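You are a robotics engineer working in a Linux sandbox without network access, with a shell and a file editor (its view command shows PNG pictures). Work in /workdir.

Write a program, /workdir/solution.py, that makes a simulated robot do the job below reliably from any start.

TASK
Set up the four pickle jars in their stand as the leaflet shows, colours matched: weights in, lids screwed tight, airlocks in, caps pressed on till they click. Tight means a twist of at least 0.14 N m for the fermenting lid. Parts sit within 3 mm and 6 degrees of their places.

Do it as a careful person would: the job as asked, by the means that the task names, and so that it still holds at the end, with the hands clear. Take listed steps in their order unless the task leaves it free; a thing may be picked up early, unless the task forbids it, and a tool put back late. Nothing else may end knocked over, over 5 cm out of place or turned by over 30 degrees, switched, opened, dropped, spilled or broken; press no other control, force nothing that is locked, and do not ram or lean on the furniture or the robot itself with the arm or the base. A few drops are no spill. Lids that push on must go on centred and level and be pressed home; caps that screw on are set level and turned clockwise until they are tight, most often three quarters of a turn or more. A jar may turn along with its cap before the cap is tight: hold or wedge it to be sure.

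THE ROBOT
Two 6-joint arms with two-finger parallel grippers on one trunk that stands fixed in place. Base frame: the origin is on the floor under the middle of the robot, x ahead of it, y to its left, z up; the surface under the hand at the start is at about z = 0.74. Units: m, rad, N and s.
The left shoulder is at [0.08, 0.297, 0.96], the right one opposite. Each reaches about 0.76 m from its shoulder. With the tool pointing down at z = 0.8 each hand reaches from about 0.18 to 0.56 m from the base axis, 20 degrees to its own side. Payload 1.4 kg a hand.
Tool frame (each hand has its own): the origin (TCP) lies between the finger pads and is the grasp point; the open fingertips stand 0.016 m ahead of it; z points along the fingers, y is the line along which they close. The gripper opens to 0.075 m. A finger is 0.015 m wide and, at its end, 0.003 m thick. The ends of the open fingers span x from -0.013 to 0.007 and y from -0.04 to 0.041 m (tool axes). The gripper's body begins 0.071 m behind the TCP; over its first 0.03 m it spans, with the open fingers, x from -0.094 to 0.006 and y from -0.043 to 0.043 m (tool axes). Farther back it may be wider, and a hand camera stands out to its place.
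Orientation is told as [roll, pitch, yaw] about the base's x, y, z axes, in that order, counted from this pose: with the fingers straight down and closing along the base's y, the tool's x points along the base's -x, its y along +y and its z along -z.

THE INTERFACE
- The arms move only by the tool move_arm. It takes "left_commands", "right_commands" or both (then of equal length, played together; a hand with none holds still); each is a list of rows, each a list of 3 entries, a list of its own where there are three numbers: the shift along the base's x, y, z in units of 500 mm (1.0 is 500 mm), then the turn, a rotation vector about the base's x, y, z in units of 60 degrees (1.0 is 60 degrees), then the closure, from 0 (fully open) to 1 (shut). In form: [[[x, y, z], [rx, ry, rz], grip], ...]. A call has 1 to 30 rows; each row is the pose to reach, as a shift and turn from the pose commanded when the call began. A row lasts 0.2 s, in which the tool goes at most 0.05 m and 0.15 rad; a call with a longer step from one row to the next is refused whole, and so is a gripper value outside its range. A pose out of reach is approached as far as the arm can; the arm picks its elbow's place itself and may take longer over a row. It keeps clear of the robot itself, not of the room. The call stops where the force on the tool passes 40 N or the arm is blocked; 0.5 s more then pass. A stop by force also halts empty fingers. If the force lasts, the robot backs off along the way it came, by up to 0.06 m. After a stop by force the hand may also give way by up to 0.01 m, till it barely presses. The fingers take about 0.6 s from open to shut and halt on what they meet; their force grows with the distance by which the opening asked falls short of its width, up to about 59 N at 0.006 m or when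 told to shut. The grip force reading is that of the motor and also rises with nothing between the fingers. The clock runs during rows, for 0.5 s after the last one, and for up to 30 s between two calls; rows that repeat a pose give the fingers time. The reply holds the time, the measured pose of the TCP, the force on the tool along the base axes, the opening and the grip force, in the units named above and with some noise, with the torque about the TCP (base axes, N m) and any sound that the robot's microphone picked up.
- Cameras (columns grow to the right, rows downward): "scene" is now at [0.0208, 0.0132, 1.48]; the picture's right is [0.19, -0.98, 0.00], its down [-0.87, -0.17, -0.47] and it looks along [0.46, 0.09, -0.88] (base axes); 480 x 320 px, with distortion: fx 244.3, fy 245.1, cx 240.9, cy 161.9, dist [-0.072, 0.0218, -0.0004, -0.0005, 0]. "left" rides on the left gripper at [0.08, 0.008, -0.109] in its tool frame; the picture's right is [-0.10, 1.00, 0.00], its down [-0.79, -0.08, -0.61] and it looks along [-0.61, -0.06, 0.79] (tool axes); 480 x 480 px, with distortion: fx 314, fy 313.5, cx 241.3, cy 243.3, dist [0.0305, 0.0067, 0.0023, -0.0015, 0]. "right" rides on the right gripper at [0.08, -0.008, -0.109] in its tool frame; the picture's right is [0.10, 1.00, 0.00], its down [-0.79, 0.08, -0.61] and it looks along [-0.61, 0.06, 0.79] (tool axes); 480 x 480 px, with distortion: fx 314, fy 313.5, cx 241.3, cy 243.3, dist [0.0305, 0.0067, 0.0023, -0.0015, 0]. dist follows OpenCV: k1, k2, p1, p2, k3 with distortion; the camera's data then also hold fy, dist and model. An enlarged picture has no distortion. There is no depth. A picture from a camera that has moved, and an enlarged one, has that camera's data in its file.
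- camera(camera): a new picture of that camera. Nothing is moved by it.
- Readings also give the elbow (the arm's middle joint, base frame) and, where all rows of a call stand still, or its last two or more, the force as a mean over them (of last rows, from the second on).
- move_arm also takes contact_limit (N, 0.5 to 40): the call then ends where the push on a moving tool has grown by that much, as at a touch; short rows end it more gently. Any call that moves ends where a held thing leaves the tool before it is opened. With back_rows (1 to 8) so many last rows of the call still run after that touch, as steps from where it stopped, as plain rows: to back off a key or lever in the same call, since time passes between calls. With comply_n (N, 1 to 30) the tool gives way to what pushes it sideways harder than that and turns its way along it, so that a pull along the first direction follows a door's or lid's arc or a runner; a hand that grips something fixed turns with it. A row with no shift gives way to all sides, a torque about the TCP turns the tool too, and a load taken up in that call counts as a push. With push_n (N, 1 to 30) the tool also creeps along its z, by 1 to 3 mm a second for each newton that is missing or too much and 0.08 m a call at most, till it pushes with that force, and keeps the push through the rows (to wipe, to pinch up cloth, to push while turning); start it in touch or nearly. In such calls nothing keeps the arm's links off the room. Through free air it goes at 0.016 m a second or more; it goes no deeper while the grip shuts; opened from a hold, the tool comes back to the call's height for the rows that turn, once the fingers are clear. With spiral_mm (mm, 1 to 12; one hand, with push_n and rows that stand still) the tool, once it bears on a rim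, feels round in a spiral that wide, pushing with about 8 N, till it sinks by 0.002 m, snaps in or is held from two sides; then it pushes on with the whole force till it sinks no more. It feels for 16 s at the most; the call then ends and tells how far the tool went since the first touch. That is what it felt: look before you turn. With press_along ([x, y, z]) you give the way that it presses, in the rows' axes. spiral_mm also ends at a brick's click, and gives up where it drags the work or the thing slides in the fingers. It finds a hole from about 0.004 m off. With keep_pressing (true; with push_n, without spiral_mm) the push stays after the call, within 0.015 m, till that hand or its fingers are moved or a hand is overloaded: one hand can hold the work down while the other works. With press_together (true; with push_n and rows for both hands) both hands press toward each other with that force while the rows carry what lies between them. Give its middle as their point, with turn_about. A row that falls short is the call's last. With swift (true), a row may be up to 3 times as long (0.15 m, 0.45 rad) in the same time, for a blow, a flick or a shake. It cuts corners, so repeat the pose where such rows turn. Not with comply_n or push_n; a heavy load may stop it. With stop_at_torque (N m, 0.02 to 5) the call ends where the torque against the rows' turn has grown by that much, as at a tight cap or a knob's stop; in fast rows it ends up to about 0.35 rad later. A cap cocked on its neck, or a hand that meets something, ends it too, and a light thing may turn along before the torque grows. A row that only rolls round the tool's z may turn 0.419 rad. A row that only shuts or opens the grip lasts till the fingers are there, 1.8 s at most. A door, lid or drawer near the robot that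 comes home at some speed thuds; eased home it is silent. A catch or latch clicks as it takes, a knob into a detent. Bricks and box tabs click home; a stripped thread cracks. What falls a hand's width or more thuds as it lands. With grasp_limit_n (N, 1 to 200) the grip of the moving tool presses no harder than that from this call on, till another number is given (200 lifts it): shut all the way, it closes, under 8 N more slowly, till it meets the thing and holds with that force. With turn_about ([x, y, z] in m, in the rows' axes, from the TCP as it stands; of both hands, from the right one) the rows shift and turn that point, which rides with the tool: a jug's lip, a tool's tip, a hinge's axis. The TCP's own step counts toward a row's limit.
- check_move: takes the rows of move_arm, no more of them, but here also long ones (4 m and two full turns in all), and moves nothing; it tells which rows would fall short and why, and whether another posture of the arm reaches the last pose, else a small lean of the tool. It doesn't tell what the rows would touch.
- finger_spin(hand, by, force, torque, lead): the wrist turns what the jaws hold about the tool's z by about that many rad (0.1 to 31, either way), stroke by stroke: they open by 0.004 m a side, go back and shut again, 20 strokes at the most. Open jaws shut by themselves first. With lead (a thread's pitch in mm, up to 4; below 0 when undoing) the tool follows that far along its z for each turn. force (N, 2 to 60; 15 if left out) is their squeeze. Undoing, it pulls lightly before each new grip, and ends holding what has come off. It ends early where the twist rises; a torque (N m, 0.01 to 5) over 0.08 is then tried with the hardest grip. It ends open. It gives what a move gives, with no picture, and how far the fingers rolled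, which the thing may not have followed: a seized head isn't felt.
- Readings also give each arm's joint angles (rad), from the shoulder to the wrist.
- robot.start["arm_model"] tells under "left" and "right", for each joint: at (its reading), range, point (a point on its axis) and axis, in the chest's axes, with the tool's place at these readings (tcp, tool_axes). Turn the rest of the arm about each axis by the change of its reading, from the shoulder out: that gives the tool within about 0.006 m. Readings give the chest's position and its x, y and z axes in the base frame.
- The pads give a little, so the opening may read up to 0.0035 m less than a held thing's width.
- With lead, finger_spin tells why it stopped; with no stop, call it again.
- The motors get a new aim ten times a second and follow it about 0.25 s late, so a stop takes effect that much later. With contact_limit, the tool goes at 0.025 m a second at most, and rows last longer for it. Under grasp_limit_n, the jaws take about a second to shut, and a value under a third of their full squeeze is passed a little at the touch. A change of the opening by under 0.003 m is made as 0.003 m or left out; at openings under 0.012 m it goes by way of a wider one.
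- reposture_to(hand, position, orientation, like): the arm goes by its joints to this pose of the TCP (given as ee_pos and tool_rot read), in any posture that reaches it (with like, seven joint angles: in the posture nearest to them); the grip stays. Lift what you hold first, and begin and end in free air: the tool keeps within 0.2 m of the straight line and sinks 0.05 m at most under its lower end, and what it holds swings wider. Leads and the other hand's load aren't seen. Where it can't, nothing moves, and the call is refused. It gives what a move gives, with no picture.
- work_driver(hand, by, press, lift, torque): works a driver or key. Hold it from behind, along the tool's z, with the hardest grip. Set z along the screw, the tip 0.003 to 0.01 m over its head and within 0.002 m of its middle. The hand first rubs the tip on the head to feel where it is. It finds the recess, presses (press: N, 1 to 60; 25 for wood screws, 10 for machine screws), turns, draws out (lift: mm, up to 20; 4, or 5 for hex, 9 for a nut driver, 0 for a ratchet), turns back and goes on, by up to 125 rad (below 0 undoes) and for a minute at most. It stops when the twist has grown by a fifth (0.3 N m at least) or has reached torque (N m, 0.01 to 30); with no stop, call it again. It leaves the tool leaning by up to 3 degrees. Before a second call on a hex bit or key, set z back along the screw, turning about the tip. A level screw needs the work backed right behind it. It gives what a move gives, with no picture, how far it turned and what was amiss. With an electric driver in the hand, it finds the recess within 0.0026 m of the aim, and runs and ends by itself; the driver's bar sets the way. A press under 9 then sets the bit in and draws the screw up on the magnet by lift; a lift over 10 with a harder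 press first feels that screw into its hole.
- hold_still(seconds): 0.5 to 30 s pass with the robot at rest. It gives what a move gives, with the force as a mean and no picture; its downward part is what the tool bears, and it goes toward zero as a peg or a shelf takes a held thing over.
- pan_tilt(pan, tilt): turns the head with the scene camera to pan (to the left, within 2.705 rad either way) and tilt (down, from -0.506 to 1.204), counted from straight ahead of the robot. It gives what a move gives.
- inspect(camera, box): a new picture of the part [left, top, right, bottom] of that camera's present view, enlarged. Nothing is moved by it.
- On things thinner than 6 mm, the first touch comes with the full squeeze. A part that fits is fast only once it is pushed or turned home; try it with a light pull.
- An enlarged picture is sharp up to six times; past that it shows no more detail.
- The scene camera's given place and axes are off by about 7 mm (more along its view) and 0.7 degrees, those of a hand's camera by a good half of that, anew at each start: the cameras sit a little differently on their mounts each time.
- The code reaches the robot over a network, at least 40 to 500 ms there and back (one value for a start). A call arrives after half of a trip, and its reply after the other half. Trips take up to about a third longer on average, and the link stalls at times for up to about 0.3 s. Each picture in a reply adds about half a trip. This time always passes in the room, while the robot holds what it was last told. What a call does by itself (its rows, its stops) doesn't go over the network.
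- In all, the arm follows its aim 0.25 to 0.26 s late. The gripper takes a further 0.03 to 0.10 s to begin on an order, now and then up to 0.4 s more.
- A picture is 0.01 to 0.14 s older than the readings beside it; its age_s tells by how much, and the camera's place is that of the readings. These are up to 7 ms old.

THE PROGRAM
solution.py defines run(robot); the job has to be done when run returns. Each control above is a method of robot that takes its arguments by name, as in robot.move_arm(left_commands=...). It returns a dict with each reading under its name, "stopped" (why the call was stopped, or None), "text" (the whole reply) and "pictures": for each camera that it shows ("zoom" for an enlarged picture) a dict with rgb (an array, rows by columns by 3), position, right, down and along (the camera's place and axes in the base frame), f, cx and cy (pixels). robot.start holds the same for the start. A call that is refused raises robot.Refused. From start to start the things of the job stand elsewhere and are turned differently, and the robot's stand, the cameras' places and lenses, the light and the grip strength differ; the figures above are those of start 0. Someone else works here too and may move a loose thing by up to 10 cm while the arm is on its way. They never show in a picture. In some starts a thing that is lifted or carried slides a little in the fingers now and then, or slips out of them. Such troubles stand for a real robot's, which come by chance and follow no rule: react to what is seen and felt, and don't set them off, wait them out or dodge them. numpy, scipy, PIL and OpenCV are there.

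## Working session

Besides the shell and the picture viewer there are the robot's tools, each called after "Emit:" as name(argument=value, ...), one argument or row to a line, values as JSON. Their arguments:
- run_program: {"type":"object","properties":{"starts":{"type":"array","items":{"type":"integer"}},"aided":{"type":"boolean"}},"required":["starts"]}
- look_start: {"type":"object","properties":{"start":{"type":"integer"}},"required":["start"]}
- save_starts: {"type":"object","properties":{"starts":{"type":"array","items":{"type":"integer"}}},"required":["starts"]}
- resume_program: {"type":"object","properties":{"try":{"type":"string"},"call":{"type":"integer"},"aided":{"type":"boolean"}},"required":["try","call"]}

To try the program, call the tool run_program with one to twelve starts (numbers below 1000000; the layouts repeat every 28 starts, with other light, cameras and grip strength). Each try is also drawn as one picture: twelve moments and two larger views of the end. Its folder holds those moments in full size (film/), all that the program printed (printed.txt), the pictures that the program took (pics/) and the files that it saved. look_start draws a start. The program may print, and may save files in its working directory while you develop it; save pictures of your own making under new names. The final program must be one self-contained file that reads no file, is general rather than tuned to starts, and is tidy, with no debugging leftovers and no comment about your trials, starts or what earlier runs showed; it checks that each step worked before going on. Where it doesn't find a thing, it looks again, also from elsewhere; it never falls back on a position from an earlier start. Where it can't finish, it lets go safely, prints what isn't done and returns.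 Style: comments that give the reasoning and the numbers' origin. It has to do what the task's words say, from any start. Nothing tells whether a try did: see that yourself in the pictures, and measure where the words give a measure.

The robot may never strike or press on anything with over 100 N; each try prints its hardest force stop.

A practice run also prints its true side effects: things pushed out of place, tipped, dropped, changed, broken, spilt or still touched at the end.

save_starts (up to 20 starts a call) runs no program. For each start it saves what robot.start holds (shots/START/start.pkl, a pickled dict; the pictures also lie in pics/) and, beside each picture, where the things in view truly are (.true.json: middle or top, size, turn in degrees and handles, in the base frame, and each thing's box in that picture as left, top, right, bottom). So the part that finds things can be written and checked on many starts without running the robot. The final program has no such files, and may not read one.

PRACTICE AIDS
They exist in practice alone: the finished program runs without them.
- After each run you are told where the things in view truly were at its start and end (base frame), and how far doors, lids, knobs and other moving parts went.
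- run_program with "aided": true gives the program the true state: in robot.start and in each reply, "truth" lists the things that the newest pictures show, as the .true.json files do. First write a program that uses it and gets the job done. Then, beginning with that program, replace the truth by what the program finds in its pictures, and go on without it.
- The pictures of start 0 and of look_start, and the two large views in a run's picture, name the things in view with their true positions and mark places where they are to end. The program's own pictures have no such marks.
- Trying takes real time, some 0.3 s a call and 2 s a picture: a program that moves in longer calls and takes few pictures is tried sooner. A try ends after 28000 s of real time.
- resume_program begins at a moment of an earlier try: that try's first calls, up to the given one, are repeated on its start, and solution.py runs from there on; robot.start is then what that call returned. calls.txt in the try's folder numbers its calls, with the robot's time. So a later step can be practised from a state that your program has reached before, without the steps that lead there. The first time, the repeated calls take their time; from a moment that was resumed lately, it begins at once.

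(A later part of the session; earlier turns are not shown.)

```bash
cd /workdir && cat src/i_job.py
```

```text
# ------------------------------------------------------------------------------------------------
# The job.
# ------------------------------------------------------------------------------------------------

# In the leaflet's order. on: what a thing sits on; height: of its foot over that one's; depth: how far below
# the rim that is; loose: how much higher it is let go, or stands until it is home; within: below that it
# counts as in; play: sideways, as a sigma.
Seat = collections.namedtuple("Seat", "on height depth loose within play")
SEAT = {"jar": Seat("stand", 0.0105, 0.0155, 0.0, 0.006, 0.0006),
        "weight": Seat("jar", 0.069, 0.026, 0.002, 0.012, 0.0012),
        "lid": Seat("jar", 0.081, 0.014, 0.005, 0.008, 0.0005),
        "airlock": Seat("lid", 0.015, 0.011, 0.003, 0.005, 0.0005),
        "cap": Seat("airlock", 0.0635, 0.0105, 0.002, 0.004, 0.0005)}
# Where a seat is tried, one after the other: along the fingers' lean, and across it, where pictures tell more.
ASIDE = 0.001 * np.array([[0, 0], [0, 0], [-1.8, 0], [1.8, 0], [-3.6, 0], [3.6, 0], [0, 1.5], [0, -1.5]])
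# The lid needs 0.14 N m. The wrist's friction adds up to 0.09 to the reading, so that is what means nothing.
FREE_TORQUE, TIGHT_TORQUE = 0.11, 0.24
EMPTY = 0.004  # the opening of fingers that have shut on nothing
PATIENCE = 12  # mishaps that one step of the leaflet may have
CRUISE = TABLE_Z + HEIGHT["jar"] + 0.03  # an empty hand passes over whatever may have been moved into its way

# Views of the table: distance, inward bearing and height of the tool, its turn and its lean (degrees).
TOUR = ((0.30, 40, 0.97, 0, 3), (0.38, 45, 0.95, -30, 15), (0.33, 5, 0.96, 30, 0), (0.25, -10, 0.94, 0, -3),
        (0.36, -30, 0.95, 10, 5), (0.44, 10, 0.94, 0, 25))


def parked(arm):
    """High, and drawn back to its own side, an arm hides nothing from the head."""
    return from_polar(arm, [0.26, (-25 if arm.hand == "right" else 40) * DEG, 1.16, 0, 0, -45 * DEG])


class Job:
    def __init__(self, robot):
        self.robot, self.world = robot, World(robot, Arm)
        self.planner = Planner(self.world)
        self.doubted = None  # the thing that is being worked on
        self.mapped = self.sure = False  # whether the room has been seen at all, and since the last mishap
        self.wary = True  # whether a neighbour that seems to be gone is a reason to look round

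    @property
    def troubles(self):
        return Mishap, self.robot.Refused, np.linalg.LinAlgError, cv2.error

    # Looking round.

    def travel(self, arm, goal):
        held = arm.held
        load = held.local(envelope(held.kind)) if held else np.zeros((0, 3))
        width = max(arm.width, (1 - arm.closure) * FULL_WIDTH)
        path = find_path(Room(self.world), arm, arm.tool, goal, width, load)
        if path is None:
            raise NoWay(f"the {arm.hand} arm finds no free way")
        if path:
            arm.follow(path)

    def park(self, arms):
        for arm in arms:
            if norm(arm.tool.p - parked(arm).p) > 0.05:
                self.travel(arm, parked(arm))

    def begin(self):
        """The first look. The head then stays as it is: its pictures are enlarged instead."""
        world = self.world
        self.park(world.arms.values())
        if world.head is None:
            world.read(self.robot.pan_tilt(pan=0.0, tilt=0.95))
            world.head = Head(world.belief, self.robot.camera(camera="scene")["pictures"]["scene"])
        picture = world.panorama()
        world.map_room(picture)
        world.find_stand(picture)
        world.observe(picture, world.head)
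        world.search([picture])
        world.find_rack(picture)
        world.observe(picture, world.head)
        self.tour(picture)
        self.mapped = True

    def tour(self, panorama, doubts=()):
        """Views from many postures show what the head can't see, and how each arm differs from its readings."""
        world, pictures = self.world, [panorama]
        for arm in world.arms.values():
            side, first = SIDE[arm.hand], len(pictures)
            for out, bearing, height, turn, tilt in TOUR:
                try:
                    self.travel(arm, from_polar(arm, [out, side * bearing * DEG, height, side * turn * DEG, 0, -tilt * DEG]))
                except NoWay:
                    continue
                pictures.append(world.through_hand(arm))
                if len(pictures) <= first + 3:
                    world.align(pictures[-1], arm)
                world.observe(pictures[-1], arm, most=12)
            self.park([arm])
        for picture in pictures:
            if world.stand.local is None:
                world.find_stand(picture)
        world.review(pictures)
        world.search_again(pictures, doubts)
        trace("missing", [str(thing) for thing in world.things if thing.local is None])

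    def survey(self):
        """With both arms out of the way, check all that is known and look for what is not."""
        world = self.world
        self.park(world.arms.values())
        picture = world.panorama()
        world.find_stand(picture)
        verdicts, lost = world.observe(picture, world.head), []
        for thing in sorted(world.parts(), key=lambda thing: list(SEAT).index(thing.kind)):
            verdict = verdicts.get(thing)
            if not thing.holder and (verdict is False or thing.parent in lost or (thing is self.doubted and not verdict)):
                lost.append(thing)
        trace("LOST", [(str(thing), thing.pose.p, verdicts.get(thing)) for thing in lost])
        for thing in lost:
            if not thing.seat:
                thing.forget()
        world.search_again([picture], lost)
        world.observe(picture, world.head)
        doubts = [thing for thing in lost if thing.seat and thing.misses > 1]
        if (doubts or len(world.known()) < len(world.things)) and not any(arm.held for arm in world.arms.values()):
            self.tour(picture, doubts)
        self.wary, self.doubted = bool(lost), None
        trace("missing", [str(thing) for thing in world.things if thing.local is None])

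    def look(self, arm, things, zoom=None):
        """Measure these things, and others near, with the hand's camera and the head's. Verdicts by thing."""
        world = self.world
        verdicts = world.observe(world.through_hand(arm), arm, things, most=7)
        if zoom:
            picture = world.through_head(things[-1].middle, zoom)
            for thing, verdict in world.observe(picture, world.head, things, most=6).items():
                if verdict or verdicts.get(thing) is None:
                    verdicts[thing] = verdict
        for thing, verdict in verdicts.items():
            thing.misses = 0 if verdict else thing.misses + (verdict is False)
        check(things)
        return verdicts

    # Choosing what to do next.

    def done(self, kind, colour):
        thing = self.world.seated(kind, colour)
        return thing is not None and (thing.fast or kind not in ("lid", "cap"))

    def seat_pose(self, kind, colour):
        seat = SEAT[kind]
        return Pose(self.world.seated(seat.on, colour).pose([POCKET_X[colour] * (kind == "jar"), 0, seat.height]))

    def standoff(self, thing, colour):
        return thing.pose.p - self.seat_pose(thing.kind, colour).p

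    def open_places(self, kind):
        """The colours at which all that comes before this kind is done, and this one is not."""
        earlier = list(SEAT)[:list(SEAT).index(kind)]
        return [colour for colour in COLOURS if all(self.done(each, colour) for each in earlier) and not self.done(kind, colour)]

    def moves(self, kind):
        """What could be moved next, the best first: the thing, the colour of its place, and the leg or None."""
        world, planner = self.world, self.planner
        held = [arm.held for arm in world.arms.values() if arm.held]
        for thing in [] if held else planner.hemmed_in(kind):
            yield thing, None, planner.aside(thing) or planner.rake(thing)
        for thing in held:  # after two mishaps in one grip, a fresh grip is the better way on
            if planner.distrust(thing, thing.holder.grasp) > 1:
                yield thing, None, planner.aside(thing)
        goals = {colour: self.seat_pose(kind, colour) for colour in self.open_places(kind)}
        loose = [thing for thing in held or world.known(kind)
                 if thing.kind == kind and thing.seat is None and thing.colour in (None, *goals)]
        rooms = {colour: Room(world, world.stack(colour)) for colour in goals}
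        grasps = {thing: planner.all_grasps(thing) for thing in loose}
        starts = {thing: planner.starts(thing, grasps[thing]) for thing in loose}
        pairs = [(thing, colour) for thing in loose for colour in goals if thing.colour in (None, colour) and starts[thing]]

        def ends(among, colour):
            return planner.choices([grasp for grasp in among if grasp.firm], rooms[colour], goals[colour])

        legs = {(thing, colour): planner.direct(starts[thing], ends(starts[thing], colour), goals[colour]) for thing, colour in pairs}
        direct = [pair for pair in pairs if legs[pair]]

        def urgency(pair):  # first serve what has the fewest other partners
            return min(sum(other[i] is pair[i] for other in direct) for i in (0, 1)), min(leg.cost for leg in legs[pair])

        for thing, colour in sorted(direct, key=urgency):
            yield thing, colour, planner.cheapest(thing, legs[thing, colour])
        for thing, colour in pairs:
            yield thing, colour, planner.cheapest(thing, planner.indirect(thing, grasps[thing], starts[thing], ends(grasps[thing], colour)))
        for other in held or [other for thing in loose for other in planner.in_the_way(thing)]:
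            yield other, None, planner.aside(other)
        for thing in loose:
            yield thing, None, planner.rake(thing)

    def touch(self, thing, grasp, tool):
        """Set the shut fingertips on a thing's top."""
        arm = grasp.arm
        arm.sounds = ""
        self.approach(thing, grasp, tool.moved(UP * 0.006))
        arm.point = grasp.point
        arm.shift(-UP * 0.006, free=False)
        arm.sink(5.0, 0.006)

    def rake(self, thing, leg):
        arm, shift = leg.grasp.arm, leg.put.p - leg.pick.p
        self.touch(thing, leg.grasp, leg.pick)
        arm.glide(arm.tool.moved(shift), 0.006, push=5.0, free=False)
        arm.press(0.0)
        thing.put(thing.pose.moved(shift), sliding(thing.kind, thing.pose, 0.008))
        self.withdraw(thing, leg.grasp)

    # Taking and letting go.

    def approach(self, thing, grasp, tool):
        """Bring the open fingers round a thing, as tool is to it now; it may be moved meanwhile."""
        arm, planned, rise = grasp.arm, thing.pose, grasp.rise(thing.pose)
        self.park(other for other in self.world.arms.values() if other is not arm)
        arm.closure = 1 - grasp.hold.opening / FULL_WIDTH

        def at(height):
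            if is_lying(planned):
                return (thing.pose @ planned.inv() @ tool).moved(UP * height)
            return tool.moved(thing.pose.p - planned.p + UP * height)

        high = next((height for height in np.linspace(max(rise, CRUISE - tool.p[2]), rise, 6)
                     if arm.posture_for(at(height), 0.0) is not None and not arm.is_stretched(at(height))), rise)
        self.travel(arm, at(high))
        for other, verdict in self.confirm(arm, thing, 3).items():
            if verdict is False and self.wary and other.seat is None and norm(other.middle - thing.middle) < 0.2:
                raise Mishap(f"the {other} is not where it was")
        if high > rise + 0.03:
            arm.glide(at(rise), 0.02)
            self.confirm(arm, thing, proof=False)
        arm.glide(at(rise))
        if is_lying(planned) and self.world.turn_round(self.world.through_hand(arm), thing):
            raise Mishap(f"the {thing} lies the other way round")
        arm.glide(at(0.0))
        self.confirm(arm, thing, proof=False)
        arm.settle(Pose(), at(0.0), 0.0015)

    def confirm(self, arm, thing, zoom=None, proof=True):
        """See that a thing is where it should be. Without proof it is enough that nothing speaks against that."""
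        verdicts = self.look(arm, [thing], zoom)
        if not verdicts.get(thing):
            arm.rest(3.0)  # a stretched arm may swing for so long
            verdicts = self.look(arm, [thing], 5)
        if verdicts.get(thing) is False or (proof and not verdicts.get(thing)):
            raise Mishap(f"the {thing} is not where it should be")
        return verdicts

    def check_hold(self, arm, others=(), zoom=None):
        """Measure how the held thing sits in the fingers; if it doesn't show there, it has slid farther."""
        thing = arm.held
        if arm.width < EMPTY:
            raise Mishap(f"the {thing} has slipped out of the fingers")
        verdicts = self.look(arm, [*others, thing], zoom)
        if verdicts.get(thing) is False:
            thing.loosen(4 * thing.freedom())
            verdicts = self.look(arm, [*others, thing], zoom)
        return verdicts

    def take(self, thing, grasp):
        arm, hold = grasp.arm, grasp.hold
        arm.grip(hold.force)
        if abs(arm.width - hold.width) > 0.005:
            raise Mishap(f"the grip on the {thing} is {arm.width * 1000:.0f} mm wide")
        local = arm.tool.inv() @ thing.pose  # the pads centre it, and set its axis square to their travel
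        local = Pose(local.p, rot(swing(local.z, local.z * [1, 0, 1])) @ local.R)
        local.p[1] = 0.0
        thing.put(arm.tool @ local, in_frame(arm.tool, [0.001, 0.0003, 0.001, 0.4 * DEG, DEG, 0.4 * DEG]), arm)
        arm.held, arm.grasp, arm.load, arm.point = thing, grasp, hold.load, local(UP * HEIGHT[thing.kind] / 2)

    def release(self, arm):
        """Let go of the held thing, which is in its seat or on the table."""
        thing, pose = arm.held, arm.held.pose
        arm.load = 0.0
        arm.press(0.0)
        arm.open_to(HOLD[thing.kind].width + (0.008 if thing.kind == "weight" else 0.02))
        arm.held = None
        if thing.seat:
            self.assume_seated(thing)
        else:
            pose = lying(thing.middle, np.arctan2(*pose.z[1::-1]), thing.kind) if is_lying(pose) else Pose(np.r_[pose.p[:2], TABLE_Z])
            thing.leave(pose, sliding(thing.kind, pose, 0.002))

    def assume_seated(self, thing):
        seat = SEAT[thing.kind]
        unsure = seat.loose * (thing.kind in ("lid", "cap"))  # pictures have to tell how far down these are
        thing.put(self.seat_pose(thing.kind, thing.seat).moved(UP * unsure / 2), spread(seat.play, 0.0004 + unsure / 2, (0.3 + 300 * unsure) * DEG),
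                  self.world.seated(seat.on, thing.seat))

    def withdraw(self, thing, grasp):
        """Lift the hand off a thing, and see that it has stayed."""
        grasp.arm.shift(UP * (grasp.rise(thing.pose) + 0.01))
        if thing.seat and thing.kind in ("jar", "weight"):
            if self.look(grasp.arm, [thing], 6).get(thing) is False:
                raise Mishap(f"the {thing} has not stayed in its place")
        else:
            self.confirm(grasp.arm, thing, 6)
        trace("REP seated", thing, thing.seat and (self.standoff(thing, thing.seat) * 1e3).round(1), round(np.arccos(min(1.0, thing.local.z[2])) / DEG, 1))

    def tool_for(self, thing, pose, like):
        """The tool's pose, turned as little as can be from like, that gives the held thing this pose."""
        R = rot(swing(like.R @ thing.local.z, pose.z)) @ like.R
        return Pose(pose.p - R @ thing.local.p, R)

    def set_down(self, thing, leg):
        arm = thing.holder
        self.travel(arm, self.tool_for(thing, leg.pose, leg.put).moved(UP * 0.03))
        self.check_hold(arm, zoom=3)
        arm.glide(self.tool_for(thing, leg.pose, leg.put), 0.006, free=False)
        arm.press(2.0)

    # Fitting.

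    def sight(self, thing, colour, zoom):
        """Measure the held thing against what it goes into."""
        below, stand = self.world.seated(SEAT[thing.kind].on, colour), self.world.stand
        verdicts = self.check_hold(thing.holder, dict.fromkeys([stand, below]), zoom)
        if verdicts.get(thing) is False or abs(thing.holder.width - HOLD[thing.kind].width) > 0.005:
            raise Mishap(f"the {thing} is badly held")
        if not verdicts.get(below) and not verdicts.get(stand):
            raise Mishap(f"the {below} is not where it was")

    def insert(self, thing, colour, leg):
        """Lower the held thing into its seat. If it stays on the rim, lift it, measure anew and try again."""
        arm, seat, lean = thing.holder, SEAT[thing.kind], leg.put.z * [1, 1, 0]

        def over(gap, aside=0.0):
            tool = self.tool_for(thing, self.seat_pose(thing.kind, colour), leg.put)
            if arm.posture_for(tool, 0.08) is None:
                raise Mishap(f"the {thing} sits too far askew in the fingers")
            return tool.moved(UP * gap + aside)

        self.travel(arm, over(seat.depth + 0.03))
        self.sight(thing, colour, 4)
        for along, across in ASIDE:
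            # Leaning fingers come down about a millimetre beyond their aim, as the wrist lags.
            aside = along * unit(lean) + across * leg.put.R[:, 1] - 0.001 * lean
            arm.glide(over(seat.depth + 0.008))
            self.sight(thing, colour, 6)
            arm.settle(thing.local, over(seat.depth + 0.003, aside) @ thing.local, 0.0005)
            check([thing])
            arm.glide(over(seat.loose, aside), 0.004, free=False)
            trace("REP down", thing, round(leg.grasp.tilt / DEG), (self.standoff(thing, colour) * 1e3).round(1))
            height = self.standoff(thing, colour)[2]
            if thing.kind != "weight" and height < seat.depth - 0.001:
                arm.sink(4.0, height)
            trace("REP sunk", thing, (self.standoff(thing, colour) * 1e3).round(1))
            if thing.kind in ("airlock", "cap") and not arm.heard_click():  # these may slide in the fingers instead
                arm.press(0.0)
                thing.loosen(thing.freedom())
                self.sight(thing, colour, 6)
                trace("REP seen", thing, (self.standoff(thing, colour) * 1e3).round(1), round(np.arccos(thing.pose.z[2]) / DEG, 1))
            if self.standoff(thing, colour)[2] < seat.within or arm.heard_click():
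                thing.seat = colour
                return
            arm.press(0.0)
            thing.loosen(thing.freedom())
        raise Mishap(f"the {thing} does not go in")

    def centre(self, weight, grasp):
        """The jar leaves a weight over 2 mm of play, so it is let go in the very middle, and anew if it then lies off."""
        arm, seat = grasp.arm, self.seat_pose("weight", weight.seat)
        for last in (False, False, True):
            arm.settle(weight.local, Pose(seat(UP * SEAT["weight"].loose), weight.pose.R), 0.0005, 0.0015)
            trace("REP centred", (self.standoff(weight, weight.seat) * 1e3).round(1))
            tool = arm.tool.moved(-UP * self.standoff(weight, weight.seat)[2])
            self.release(arm)
            self.withdraw(weight, grasp)
            if last or norm(self.standoff(weight, weight.seat)[:2]) < 0.002:
                break
            arm.glide(tool, 0.006)
            self.take(weight, grasp)

    def twist(self, arm, axis, angle, push, stray):
        """Turn the tool clockwise about an upright axis, while its push down goes to so many newtons."""
        level, middle = arm.tool, arm.tool(arm.point)
        if arm.held:
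            middle = arm.held.pose.p
            level = level.turned_about(middle, swing(arm.held.pose.z, UP))
        level = level.moved((axis - middle) * [1, 1, 0])
        pushes = arm.pushes(push, stray, int(np.ceil(abs(angle) / (4.5 * DEG))))
        turns = np.linspace(0, -angle, len(pushes) + 1)[1:]
        arm.follow([level.turned_about(axis, UP * turn) for turn in turns], push=pushes, free=False)

    def click(self, cap):
        """Press a cap home with the shut fingertips. A still arm that pushes so hard would count as blocked,
        so the hand turns to and fro a little."""
        grasp, tool = self.planner.pressing(cap)
        arm = grasp.arm
        trace("PLAN click", grasp)
        self.planner.tried.append((cap, grasp))
        self.touch(cap, grasp, tool)
        for i, push in enumerate((10.0, 14.0, 18.0, 22.0, 26.0, 29.0)):
            try:
                self.twist(arm, cap.pose.p, (-1) ** i * 12 * DEG, push, STILL_STRAY)
            finally:
                cap.fast = arm.heard_click()
            trace("REP click", push, ((arm.tool(grasp.point) - cap.pose(UP * HEIGHT["cap"])) * 1e3).round(1), arm.force, arm.sounds)
            if cap.fast:
                break
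        arm.press(0.0)
        self.assume_seated(cap)
        self.withdraw(cap, grasp)
        # A cap that stays silent under the full push twice, and is seen to be down, was home already.
        cap.fast |= self.planner.tries(cap) > 1 and self.standoff(cap, cap.seat)[2] < 0.001
        if not cap.fast:
            raise Mishap("the cap has not clicked")

    def strokes(self, lid, grasp, headings):
        """Each time it is asked, leaves the lid gripped at the first of these headings."""
        arm = grasp.arm
        self.approach(lid, grasp, grasp.tool(Pose(lid.pose.p), headings[0]))
        while True:
            self.take(lid, grasp)
            arm.press(6.0)
            yield
            arm.follow([grasp.tool(Pose(lid.pose.p), heading) for heading in headings[::-1]])
            self.confirm(arm, lid)
            arm.settle(Pose(), grasp.tool(Pose(lid.pose.p), headings[0]), 0.002)

    def screw(self, lid):
        """Turn the lid, stroke by stroke. The jar would turn along, so at the end it is wedged into its pocket
        by a push on the lid: each newton down holds about 0.011 N m, and a slant presses it to the wall too."""
        jar, (grasp, headings) = self.world.seated("jar", lid.seat), self.planner.turning(lid)
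        arm, start, torques = grasp.arm, lid.turned, [0.0]
        trace("PLAN screw", grasp, len(headings))
        self.planner.tried.append((lid, grasp))
        for _ in self.strokes(lid, grasp, headings):
            left = headings[0] - headings[-1]
            while left > 12 * DEG and not lid.fast:
                snug = sum(torque > FREE_TORQUE for torque in torques)
                angle, push, stray = min(left, (20 if snug else 45) * DEG), 10.0, STILL_STRAY
                if snug or lid.turned > 4 * np.pi:
                    arm.slant = 0.25 * (lid.turned > np.pi)  # so little tips no jar; the lid must be in its thread
                    push, stray = min(28.0, 19.0 + 1.5 * snug, arm.most_push(TURNING_STRAY)), TURNING_STRAY
                self.twist(arm, jar.pose.p, angle, push, stray)
                left, lid.turned = left - angle, lid.turned + angle
                torques.append(arm.torque[2])
                trace("REP turn", round(lid.turned / DEG), round(arm.push, 1), arm.torque[2], (self.standoff(lid, lid.seat) * 1e3).round(1))
                lid.fast = min(torques[-2:]) > TIGHT_TORQUE
            self.release(arm)
            if lid.fast:
                break
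            if lid.turned > start + 6 * np.pi:
                raise Mishap(f"the {lid} does not get tight")
        self.assume_seated(jar)
        self.withdraw(lid, grasp)
        # The thread is about 1.3 turns long. A lid that jams much sooner, and stands high, is cocked.
        if lid.turned < 300 * DEG and self.standoff(lid, lid.seat)[2] > 0.002:
            self.unscrew(lid, grasp, headings[::-1])
            raise Mishap(f"the {lid} was cocked")

    def unscrew(self, lid, grasp, headings):
        """Turn a lid back to a quarter turn before its start, where it drops level again."""
        axis, stroke = self.world.seated("jar", lid.seat).pose.p, headings[-1] - headings[0]
        for _ in self.strokes(lid, grasp, headings):
            self.twist(grasp.arm, axis, -stroke, 20.0 if lid.fast else 4.0, TURNING_STRAY)
            self.release(grasp.arm)
            lid.fast, lid.turned = False, lid.turned - stroke
            if lid.turned < -np.pi / 2:
                break

    def step(self, kind):
        """One carry, or the finishing of a thing that is loosely in its place."""
        if self.world.stand.local is None:
            raise NoWay("the stand is not found")
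        for colour in self.open_places(kind):
            self.doubted = self.world.seated(kind, colour)
            if self.doubted:
                return self.screw(self.doubted) if kind == "lid" else self.click(self.doubted)
        move = next((move for move in self.moves(kind) if move[2]), None)
        if move is None:
            raise NoWay(f"no {kind} is found that can be brought to its place")
        self.carry(*move)

    def carry(self, thing, colour, leg):
        trace("PLAN", thing, thing.pose.p, colour, leg.grasp, leg.grasp.firm, round(leg.cost, 2), leg.final)
        arm, self.doubted = leg.grasp.arm, thing
        self.planner.tried.append((thing, leg.grasp))
        if leg.grasp.hold in TOUCH.values():
            return self.rake(thing, leg)
        if not arm.held:
            self.approach(thing, leg.grasp, leg.pick)
            self.take(thing, leg.grasp)
            arm.shift(UP * LIFT)
            self.check_hold(arm)
        if leg.final:
            arm.sounds, thing.turned = "", 0.0
            self.insert(thing, colour, leg)
            if thing.kind == "weight":
                return self.centre(thing, leg.grasp)
            if thing.kind == "airlock":
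                arm.sink(9.0, self.standoff(thing, colour)[2] + 0.001)
            thing.fast = thing.kind == "cap" and arm.heard_click()
        else:
            self.set_down(thing, leg)
            thing.set_aside = True
        self.release(arm)
        self.withdraw(thing, leg.grasp)

    def recover(self):
        """Get the hands clear, and see how things stand."""
        self.get_clear()
        if self.mapped:
            self.survey()
        else:
            self.begin()
        self.sure = True

    def get_clear(self):
        """After a mishap: let go of what is seated, and lift the hands."""
        for arm in self.world.arms.values():
            thing = arm.held
            if thing:
                arm.rest(1.5)  # time for the fingers to shut, if they are empty
            if thing and arm.width < EMPTY:
                arm.held, arm.load = None, 0.0
                thing.forget()
            elif thing and thing.seat:
                self.release(arm)
            if not arm.held and arm.closure == 1 and arm.width > EMPTY:
                arm.open_to(arm.width + 0.012)  # only a little, since the fingers may be within a jar
            top = max([CRUISE] + [block_of(other).top + 0.03 for other in self.world.known()
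                                  if other.holder is None and block_of(other).outside(arm.tool.p) < 0.02])
            if arm.tool.p[2] < top:
                arm.glide(arm.attainable(arm.tool.moved(UP * (top - arm.tool.p[2])), STRETCHED), free=arm.aim_known)
            arm.find_aim()

    def stage(self, kind):
        """One step of the leaflet. After a mishap the job goes on from what it then sees."""
        mishaps = 0
        for _ in range(40):
            if not self.open_places(kind) or mishaps > PATIENCE:
                break
            try:
                if not self.sure:
                    self.recover()
                else:
                    self.step(kind)
                    self.planner.tried.clear()
                    self.wary, self.doubted = True, None
            except self.troubles as trouble:
                trace("MISHAP", trouble)
                print(f"{trouble}; looking again")
                mishaps, self.sure = mishaps + (3 if isinstance(trouble, NoWay) else 1), False
            snapshot(self)

    def finish(self):
        """Put down whatever is still in a hand, draw the arms back, and look the result over."""
        for _ in range(3):
            try:
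                self.get_clear()
                for thing in [arm.held for arm in self.world.arms.values() if arm.held]:
                    leg = self.planner.aside(thing)
                    if leg:
                        self.carry(thing, None, leg)
                return self.recover()
            except self.troubles as trouble:
                print(trouble)

    def undone(self):
        return [f"{colour} {kind}" for kind in SEAT for colour in COLOURS if not self.done(kind, colour)]


def run(robot):
    job = Job(robot)
    for _ in range(2):  # a second pass takes up what the last look found wanting
        for kind in SEAT:
            job.stage(kind)
        job.finish()
        if not job.undone():
            print("All four jars are set up.")
            return
    print("Not done:", ", ".join(job.undone()))
```

```bash
cd /workdir && tail -8 src/h_plan.py | head -3 >/dev/null; sed -n '339,$p' src/h_plan.py; cat ed.py; grep -n "support\|\.edges\|\.offset\b\|\.weight\b\|\.tags" src/*.py zv.py dev.py xf.py
```

```text
        return legs
"""ed.py: replace a whole def/class-method by name. usage: from ed import *; sub(file, old, new); redef(file, new_source)"""
import re
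def sub(f,a,b,n=1):
    f='/workdir/src/'+f; s=open(f).read()
    assert s.count(a)>=1,('missing',a[:60]); assert n!=1 or s.count(a)==1,('ambiguous',a[:60])
    open(f,'w').write(s.replace(a,b))
def redef(f,src,after=None):
    """replace each def in src (same indentation) or insert it after def `after`"""
    p='/workdir/src/'+f; s=open(p).read()
    src=src.strip('\n'); ind=re.match(r' *',src).group()
    for part in re.split(r'\n+(?=%s(?:def|class) )'%ind,src):
        name=re.match(r' *(?:def|class) (\w+)',part).group(1)
        def span(n):
            ms=list(re.finditer(r'^%s(?:def|class) %s\b.*\n(?:(?:%s +.*)?\n)*'%(ind,n,ind),s,re.M))
            assert len(ms)<=1,('ambiguous',n)
            return (ms[0].start(),ms[0].start()+len(ms[0].group().rstrip('\n'))) if ms else None
        m=span(name)
        if m: s=s[:m[0]]+part+s[m[1]:]
        else:
            m=span(after); assert m,('no place for',name); s=s[:m[1]]+('\n\n' if ind else '\n\n\n')+part+s[m[1]:]
        after=name
    open(p,'w').write(s)
def undef(f,name,ind='    '):
    p='/workdir/src/'+f; s=open(p).read()
    s,n=re.subn(r'^%s(?:def|class) %s\b.*\n(?:(?:%s +.*)?\n)*'%(ind,name,ind),'',s,flags=re.M); assert n==1
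    open(p,'w').write(s)
src/c_vision.py:85:        self.points, self.tangents, self.tags = points[keep], tangents[keep], tags[keep]
src/c_vision.py:142:        self.pose, self.score, self.support, self.count = guess, 0.0, 0.0, 0
src/c_vision.py:161:        self.edges, self.offset, self.weight = edges, offset, weight
src/c_vision.py:164:        self.support = float(np.mean((weight > 0.15) & (np.abs(offset) < 1.2)))
```

```bash
cd /workdir && cat src/d_model.py src/e_world.py
```

```text
# ------------------------------------------------------------------------------------------------
# The arm's geometry. Lengths and ranges are those of robot.start["arm_model"], without its idle
# third joint: shoulder yaw, shoulder pitch, elbow, wrist pitch, wrist yaw, roll.
# ------------------------------------------------------------------------------------------------

SIDE = {"left": -1, "right": 1}
SHOULDER_AHEAD, UPPER_ARM, FOREARM, WRIST_DROP = 0.02, 0.264, np.array([0.245, 0, 0.06]), 0.074
WRIST_IN_TOOL = np.array([-0.044, 0, -0.1663])
# The ends of travel, and the bounds that plans keep to.
END_LOW, END_HIGH = np.array([-2.55, -1.52, 0.34, -1.52, 0.05, -2.04]), np.array([2.55, 2.04, 3.04, 1.525, 3.09, 2.04])
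JOINT_LOW, JOINT_HIGH = END_LOW + [0.14, 0.14, 0.08, 0.14, 0.14, 0.14], END_HIGH - [0.14, 0.1, 0.14, 0.04, 0.14, 0.1]
# The elbow is straight at 0.24 rad. Near that it has to turn far for a short step of the tool.
STRAIGHTEST, STRETCHED = 0.38, 0.6
MASSES = np.array([1.25, 0.6, 0.75, 0.6])  # kg, lumped at elbow, wrist pitch, wrist yaw and hand
FULL_WIDTH = 0.075
FINGERTIP = np.array([0.0055, 0.00135, 0.016])  # its y counts from the finger's inner face
# A finger's sloping edge (z, x), from a picture of the hand's side; its other edge is straight.
FINGER_EDGE = ((0.016, -0.005), (0.008, -0.013), (0.0, -0.021), (-0.01, -0.031), (-0.02, -0.041), (-0.033, -0.059), (-0.046, -0.092))


def about(axis, angle):
    """A turn about the x, y or z axis (0, 1, 2)."""
    R = np.eye(3)
    i, j = (axis + 1) % 3, (axis + 2) % 3
    R[i, i] = R[j, j] = np.cos(angle)
    R[j, i] = np.sin(angle)
    R[i, j] = -R[j, i]
    return R


def yaw_axis(hand):
    return np.array([0.06, -0.3 * SIDE[hand], 0.96])


class Posture:
    """Where the joints and the tool are at these joint angles."""

    def __init__(self, hand, q):
        self.q, s = q, SIDE[hand]
        yawed = about(2, s * q[0])
        upper = yawed @ about(1, q[1])
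        fore = upper @ about(1, q[2] - np.pi / 2)
        pitched = fore @ about(1, q[3] - np.pi / 2)
        swung = pitched @ about(0, -s * (q[4] - np.pi / 2))
        self.points = np.cumsum([yaw_axis(hand), yawed[:, 0] * SHOULDER_AHEAD, upper[:, 2] * UPPER_ARM,
                                 fore @ FOREARM, -pitched[:, 2] * WRIST_DROP, np.zeros(3)], axis=0)
        self.axes = np.array([s * UP] + [yawed[:, 1]] * 3 + [-s * pitched[:, 0], -s * swung[:, 2]])
        R = swung @ about(2, -s * q[5]) @ TOOL_DOWN
        self.tool = Pose(self.points[5] - R @ WRIST_IN_TOOL, R)

    def slopes(self, point):
        """The twist at a point of the tool for a radian of each joint (in columns)."""
        return np.vstack([np.cross(self.axes, point - self.points).T, self.axes.T])

    def gravity(self, load):
        """Gravity's torque about each joint, with a load (N) at the TCP."""
        places = np.vstack([self.points[2:5], (self.points[5] + self.tool.p) / 2, self.tool.p])
        beyond = np.arange(6)[:, None] <= np.array([1, 2, 3, 5, 5])
        levers = ((places - self.points[:, None]) * (beyond * np.r_[9.81 * MASSES, load])[..., None]).sum(1)
        return self.axes[:, 1] * levers[:, 0] - self.axes[:, 0] * levers[:, 1]


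def joints_for(hand, tool, least_elbow=0.0):
    """The joint angles, elbow up, that give this pose. One that is too far away is drawn inward."""
    s = SIDE[hand]
    wrist = tool(WRIST_IN_TOOL) - yaw_axis(hand)
    yaw = np.arctan2(wrist[1], wrist[0])
    R = about(2, -yaw) @ tool.R
    sway, pitch = np.arcsin(np.clip(R[1, 2], -1, 1)), np.arctan2(-R[0, 2], -R[2, 2])
    out = np.hypot(*wrist[:2]) - SHOULDER_AHEAD + WRIST_DROP * np.sin(pitch)
    up = wrist[2] + WRIST_DROP * np.cos(pitch)
    fore, straight = norm(FOREARM), np.arctan2(FOREARM[2], FOREARM[0])
    squares, product = UPPER_ARM ** 2 + fore ** 2, 2 * UPPER_ARM * fore
    out = min(out, np.sqrt(max(squares + product * np.cos(max(least_elbow - straight, 0)) - up ** 2, 0)))
    bend = np.arccos(np.clip((out ** 2 + up ** 2 - squares) / product, -1, 1))
    shoulder = np.arctan2(out, up) - np.arctan2(fore * np.sin(bend), UPPER_ARM + fore * np.cos(bend))
    elbow = bend + straight
    rest = about(0, -sway) @ about(1, -pitch) @ R @ TOOL_DOWN
    return np.array([s * yaw, shoulder, elbow, pitch + np.pi - shoulder - elbow, np.pi / 2 - s * sway,
                     -s * np.arctan2(rest[1, 0], rest[0, 0])])


def leaning(heading, tilt):
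    """Tool axes with the fingers closing level, and leaning by tilt from straight down toward heading."""
    return about(2, heading) @ about(1, -tilt) @ TOOL_DOWN


def lattice(xs, ys, zs):
    return np.array(list(itertools.product(xs, ys, zs)), float)


def finger_points(width, side, margin=0.0):
    """Points along the edges of one finger, a wedge that grows from its tip, in the tool's frame."""
    rings = []
    for z, back in FINGER_EDGE:
        xs = np.linspace(back - margin, 0.007 + margin, 2 + int(-back / 0.018))
        ys = width / 2 + np.array([-margin, 0.003 + 0.33 * (0.016 - z) + margin])
        rings.append(lattice(xs, side * ys, [z + margin]))
    return np.vstack(rings)


# The gripper's body, the camera and its stalk, as points on their hulls, from the same picture.
BODY = np.vstack([lattice(np.linspace(-0.096, 0.007, 6), np.linspace(-0.063, 0.063, 7), [-0.056]),
                  lattice(np.linspace(-0.096, 0.007, 4), (-0.04, 0, 0.04), [-0.085])])
CAMERA = np.array([(x, y, z) for x, z in ((0.068, -0.122), (0.084, -0.105), (0.1, -0.119), (0.084, -0.135)) for y in (-0.02, 0.02)])
BRACKET = lattice((-0.015, 0.005, 0.025, 0.045), (-0.012, 0.012), (-0.115, -0.127))
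BULK = np.vstack([BODY, CAMERA, BRACKET])
LINK_RADIUS = 0.045
# The plate that carries the arms: its top front corner, as far as check_move keeps a hand off it, and its hull.
PLATE_CORNER = np.array([0.165, 0.43, 0.87])
PLATE = lattice((0.05, 0.11, 0.175), np.linspace(-0.38, 0.38, 20), (0.83, 0.853))


# ------------------------------------------------------------------------------------------------
# One Kalman filter holds all that is uncertain: the cameras' mounts, how each arm truly differs
# from its readings, and where each thing is, on the table or in a hand.
# ------------------------------------------------------------------------------------------------

def carried(slopes, offset):
    """Twists of a rigid body (in columns), told at a point that lies offset from the former one."""
    return np.vstack([slopes[:3] - skew(offset) @ slopes[3:], slopes[3:]])


def both(R):
    return np.kron(np.eye(2), R)


def spread(across, up, tilt, spin=0.0):
    return np.diag(np.square([across, across, up, tilt, tilt, spin]))


def in_frame(pose, sigmas):
    """The covariance of a twist that has these spreads along the axes of pose."""
    return both(pose.R) @ np.diag(np.square(sigmas)) @ both(pose.R).T


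class Belief:
    SIZE = 6 + 2 * 30 + 21 * 6  # the head, two arms, the stand and twenty parts

    def __init__(self):
        self.parts, self.used, self.cov = [], 0, np.zeros((self.SIZE, self.SIZE))

    def add(self, part, sigmas):
        slot = slice(self.used, self.used + len(sigmas))
        self.cov[slot, slot] = np.diag(np.square(sigmas))
        self.parts.append(part)
        self.used = slot.stop
        return slot

    def slopes(self, slot, block):
        slopes = np.zeros((len(block), self.SIZE))
        slopes[:, slot] = block
        return slopes

    def fade(self, slot, keep, fresh):
        """Keep that share of each of these errors, and add this covariance."""
        self.cov[slot] *= np.reshape(keep, (-1, 1))
        self.cov[:, slot] *= keep
        self.cov[slot, slot] += fresh

    def define(self, slot, slopes, fresh):
        """These errors are from now on slopes @ errors, plus new ones of this covariance."""
        rows = slopes @ self.cov
        self.cov[slot], self.cov[:, slot] = rows, rows.T
        self.cov[slot, slot] = rows @ slopes.T + fresh

    def update(self, slopes, information, pull):
        """Take in a measurement of slopes @ errors; pull is information @ what was measured."""
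        cross = self.cov @ slopes.T
        gain = cross @ np.linalg.inv(np.eye(len(pull)) + information @ slopes @ cross)
        change = gain @ pull
        self.cov -= gain @ information @ cross.T
        self.cov = (self.cov + self.cov.T) / 2
        for part in self.parts:
            part.correct(change[part.slot])


class Head:
    """The scene camera. The head stays still, so its error is one twist."""
    hand = "scene"

    def __init__(self, belief, data):
        self.belief, self.pose = belief, Picture(data).told
        self.f, self.centre, self.bend = data["f"], np.array([data["cx"], data["cy"]]), data["dist"][:2]
        self.size = np.array(data["rgb"].shape[1::-1])
        self.slot = belief.add(self, [0.008] * 3 + [0.8 * DEG] * 3)
        self.gain = np.ones(3)

    def correct(self, change):
        self.pose = self.pose.nudged(change)

    def view(self):
        return self.pose, self.belief.slopes(self.slot, np.eye(6))

    def box(self, point, zoom):
        """The part of the plain, distorted picture that lies round a point."""
        local = self.pose.inv()(point)
        flat = local[:2] / local[2]
        pixel = self.centre + self.f * flat * np.polyval([self.bend[1], self.bend[0], 1], flat @ flat)
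        half = self.size / (2 * zoom)
        pixel = np.clip(pixel, half, self.size - half)
        return [int(v) for v in np.r_[pixel - half, pixel + half]]


class Thing:
    """local is its pose in the frame of its parent: the base, the hand that holds it, or what it is seated on."""

    def __init__(self, belief, kind, colour=None):
        self.belief, self.kind, self.colour = belief, kind, colour
        self.slot = belief.add(self, np.zeros(6))
        self.local = self.parent = None  # local is None while the thing is not found
        self.seat, self.fast = None, False  # the colour of its place once it is there; screwed or clicked home
        self.turned = 0.0  # how far it has been screwed on
        self.set_aside = False  # whether it has been carried to a free place
        self.misses = 0  # how often in a row a close look has not found it

    def __str__(self):
        return " ".join(filter(None, (self.colour, self.kind)))

    def correct(self, change):
        if self.local is not None:
            self.local = self.local.nudged(change)

    @property
    def holder(self):
        return self.parent if isinstance(self.parent, ArmModel) else None

    @property
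    def pose(self):
        return self.local if self.parent is None else self.parent.pose @ self.local

    @property
    def middle(self):
        return self.pose(UP * HEIGHT.get(self.kind, 0.0) / 2)

    def frame(self):
        """Its pose, and how that changes with the errors."""
        if self.parent is None:
            return self.local, self.belief.slopes(self.slot, np.eye(6))
        origin, slopes = self.parent.frame()
        pose = origin @ self.local
        return pose, carried(slopes, pose.p - origin.p) + self.belief.slopes(self.slot, both(origin.R))

    def put(self, pose, doubt, parent=None):
        """It is now at this pose; doubt is the covariance against its parent. Both in the base frame."""
        self.parent, self.local = parent, pose if parent is None else parent.pose.inv() @ pose
        self.loosen(doubt, 0.0)

    def leave(self, pose, doubt):
        """It is let go on the table at this pose, and keeps the errors of the hand that held it."""
        origin, slopes = self.parent.frame()
        self.parent, self.local = None, pose
        self.belief.define(self.slot, carried(slopes, pose.p - origin.p), doubt)

    def forget(self):
        self.local, self.parent, self.seat, self.fast = None, None, None, False

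    def loosen(self, doubt, keep=1.0):
        axes = np.eye(6) if self.parent is None else both(self.parent.pose.R)
        self.belief.fade(self.slot, keep, axes.T @ doubt @ axes)

    def freedom(self):
        """The covariance of the ways in which it can have shifted since it was last seen."""
        if self.parent is None:
            return sliding(self.kind, self.local, 0.003)
        if not self.holder:
            return spread(0.0007, 0.0003, 0.3 * DEG)
        # Between the pads it can slide down, and pivot about the line from pad to pad, but hardly move otherwise.
        tool = self.holder.tool
        pivot = carried(np.r_[0, 0, 0, 3 * DEG * tool.R[:, 1]][:, None], self.pose.p - tool(self.holder.grasp.point))
        return spread(0, 0.003, 0) + pivot @ pivot.T + in_frame(tool, [0.0007, 0.0002, 0.0007, DEG, 0, DEG])


def sliding(kind, pose, shift):
    """The covariance of a thing that rests on the table; turning shows only on long ones."""
    turns = kind == "stand" or is_lying(pose)
    return spread(shift, 1e-4, 0.1 * DEG, turns * shift / (0.2 if kind == "stand" else 0.03))


class ArmModel:
    """Where a hand truly is. errors: a twist of the arm's base, each joint's offset, its give under
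    torque, and a play that is new whenever that joint has moved. Spreads are from calibration."""
    PLAY = np.array([0.12, 0.07, 0.07, 0.1, 0.1, 0.1]) * DEG

    def __init__(self, belief, hand, reading):
        self.belief, self.hand, self.load, self.gain = belief, hand, 0.0, np.ones(3)
        self.errors, self.tips = np.zeros(24), []
        self.errors[4] = -1.0 * DEG
        self.errors[12:18] = np.array([0, 0.04, 0.08, 0.3, 0.15, 0.15]) * DEG
        sigmas = np.r_[0.012, 0.005, 0.005, np.array([0.4, 0.5, 0.4, 0.6, 0.6, 0.6, 2.8, 2.8, 2.8]) * DEG,
                       0.6 * self.errors[12:18], self.PLAY, [0.004] * 3, [0.4 * DEG] * 3]
        self.slot = belief.add(self, sigmas)
        self.q = joints_for(hand, self.read_pose(reading))
        self.mount = self.read_pose(reading).inv() @ Picture(reading["pictures"][hand]).told
        self.read(reading)

    def read_pose(self, reading):
        R = Rotation.from_euler("xyz", reading[self.hand + "_tool_rot"]).as_matrix()
        return Pose(reading[self.hand + "_ee_pos"], R @ TOOL_DOWN)

    def read(self, reading):
        q = joints_for(self.hand, self.read_pose(reading))
        keep = np.exp(-np.maximum(np.abs(q - self.q) - 0.001, 0) / 0.03)
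        self.errors[18:] *= keep
        start = self.slot.start
        self.belief.fade(slice(start + 18, start + 24), keep, np.diag((1 - keep ** 2) * self.PLAY ** 2))
        self.q, self.width = q, reading[self.hand + "_width"]
        self.force, self.torque = (np.array(reading[self.hand + key]) for key in ("_ft_force", "_ft_torque"))
        self.correct(np.zeros(30))

    def correct(self, change):
        self.errors += change[:24]
        self.mount = self.mount.nudged(change[24:])
        self.base = Pose().turned_about(yaw_axis(self.hand), self.errors[3:6]).moved(self.errors[:3])
        self.posture = Posture(self.hand, self.q + self.deflection(self.q))
        self.tool = self.base @ self.posture.tool

    @property
    def pose(self):
        return self.tool

    def deflection(self, q):
        return self.errors[6:12] + self.errors[12:18] * Posture(self.hand, q).gravity(self.load) + self.errors[18:]

    def joints(self, tool):
        """The readings at which the tool truly has this pose, or comes nearest to it."""
        q = joints_for(self.hand, self.base.inv() @ tool, STRAIGHTEST)
        return q - self.deflection(q)

    def attainable(self, tool, elbow=STRAIGHTEST):
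        """This pose, drawn inward if the elbow would be straighter than that."""
        return self.base @ Posture(self.hand, joints_for(self.hand, self.base.inv() @ tool, elbow)).tool

    def is_stretched(self, tool):
        return joints_for(self.hand, self.base.inv() @ tool)[2] < STRETCHED

    def posture_for(self, tool, slack):
        """The arm's posture with the tool at this pose, or None if a joint is over slack beyond its bounds."""
        q = joints_for(self.hand, self.base.inv() @ tool)
        read = q - self.errors[6:12]
        if q[2] > JOINT_LOW[2] - slack and (read > JOINT_LOW - slack).all() and (read < JOINT_HIGH + slack).all():
            return Posture(self.hand, q)
        return None

    def frame(self):
        joint = both(self.base.R) @ self.posture.slopes(self.posture.tool.p)
        block = np.c_[carried(np.eye(6), self.tool.p - yaw_axis(self.hand)), joint,
                      joint * self.posture.gravity(self.load), joint, np.zeros((6, 6))]
        return self.tool, self.belief.slopes(self.slot, block)

    def mount_slopes(self, block):
        return self.belief.slopes(slice(self.slot.stop - 6, self.slot.stop), block)

    def view(self):
        tool, slopes = self.frame()
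        eye = tool @ self.mount
        return eye, carried(slopes, eye.p - tool.p) + self.mount_slopes(both(tool.R))

    def hulls(self, with_links):
        """Convex parts that may hide things from a camera."""
        parts = [self.tool(finger_points(self.width, side, 0.002)) for side in (1, -1)] + [self.tool(BODY)]
        if with_links:
            ball = LINK_RADIUS * unit(lattice(*[(-1, 0, 1)] * 3))
            joints = np.vstack([self.base(self.posture.points[1:5]), self.tool([-0.044, 0, -0.1])])
            parts += [self.tool(CAMERA), self.tool(BRACKET)]
            parts += [np.vstack([a + ball, b + ball]) for a, b in zip(joints, joints[1:])]
        return parts

    def fingertips(self):
        return self.tool(FINGERTIP * [[1, 1, 1], [1, -1, 1]] + np.outer([1, -1], [0, self.width / 2, 0]))

    def find_fingertips(self, picture):
        """Pixels of the ends of the two dark fingers, or None."""
        grey = cv2.GaussianBlur(picture.rgb.max(2).astype(np.float32), (0, 0), 0.7)
        steps = np.arange(-0.014, 0.014, 1e-4)
        found = []
        for tip in self.fingertips():
            end, back = picture.project([tip, tip - 0.03 * self.tool.z])
            along = unit(end - back) * picture.f / ((tip - picture.pose.p) @ picture.pose.z)
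            at = end + steps[:, None, None] * along + steps[:, None] * along[::-1] * [1, -1]
            patch = cv2.remap(grey, at.astype(np.float32), None, cv2.INTER_LINEAR)
            dark, light = np.percentile(patch[:30], 15), np.median(patch[-60:])
            labels = cv2.connectedComponents((patch < (dark + light) / 2).astype(np.uint8))[1]
            if light < 1.4 * dark or not labels[0].any():
                return None
            rows, columns = np.nonzero(labels == np.bincount(labels[0][labels[0] > 0]).argmax())
            last = rows > rows.max() - 15
            found.append(at[rows[last], columns[last]].mean(0))
        return np.array(found)

    def calibrate_mount(self, picture):
        """The open fingertips tie the camera to the fingers, once three pictures agree on where they show."""
        pixels = self.find_fingertips(picture) if self.tips is not None and self.width > 0.0735 else None
        if pixels is None:
            return
        self.tips.append(pixels)
        alike = [each for each in self.tips if np.abs(each - pixels).max() < 1.2]
        if len(alike) < 3:
            return
        self.tips = None
        for _ in range(2):  # twice, since the first correction is too large to be linear
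            eye = picture.pose = self.view()[0]
            tips = self.fingertips()
            expected = picture.project(tips)
            block = np.zeros((4, 6))
            for i, twist in enumerate(1e-4 * both(self.tool.R).T):
                picture.pose = eye.nudged(twist)
                block[:, i] = (picture.project(tips) - expected).ravel() / 1e-4
            self.belief.update(self.mount_slopes(block), np.eye(4), (np.mean(alike, axis=0) - expected).ravel())
```

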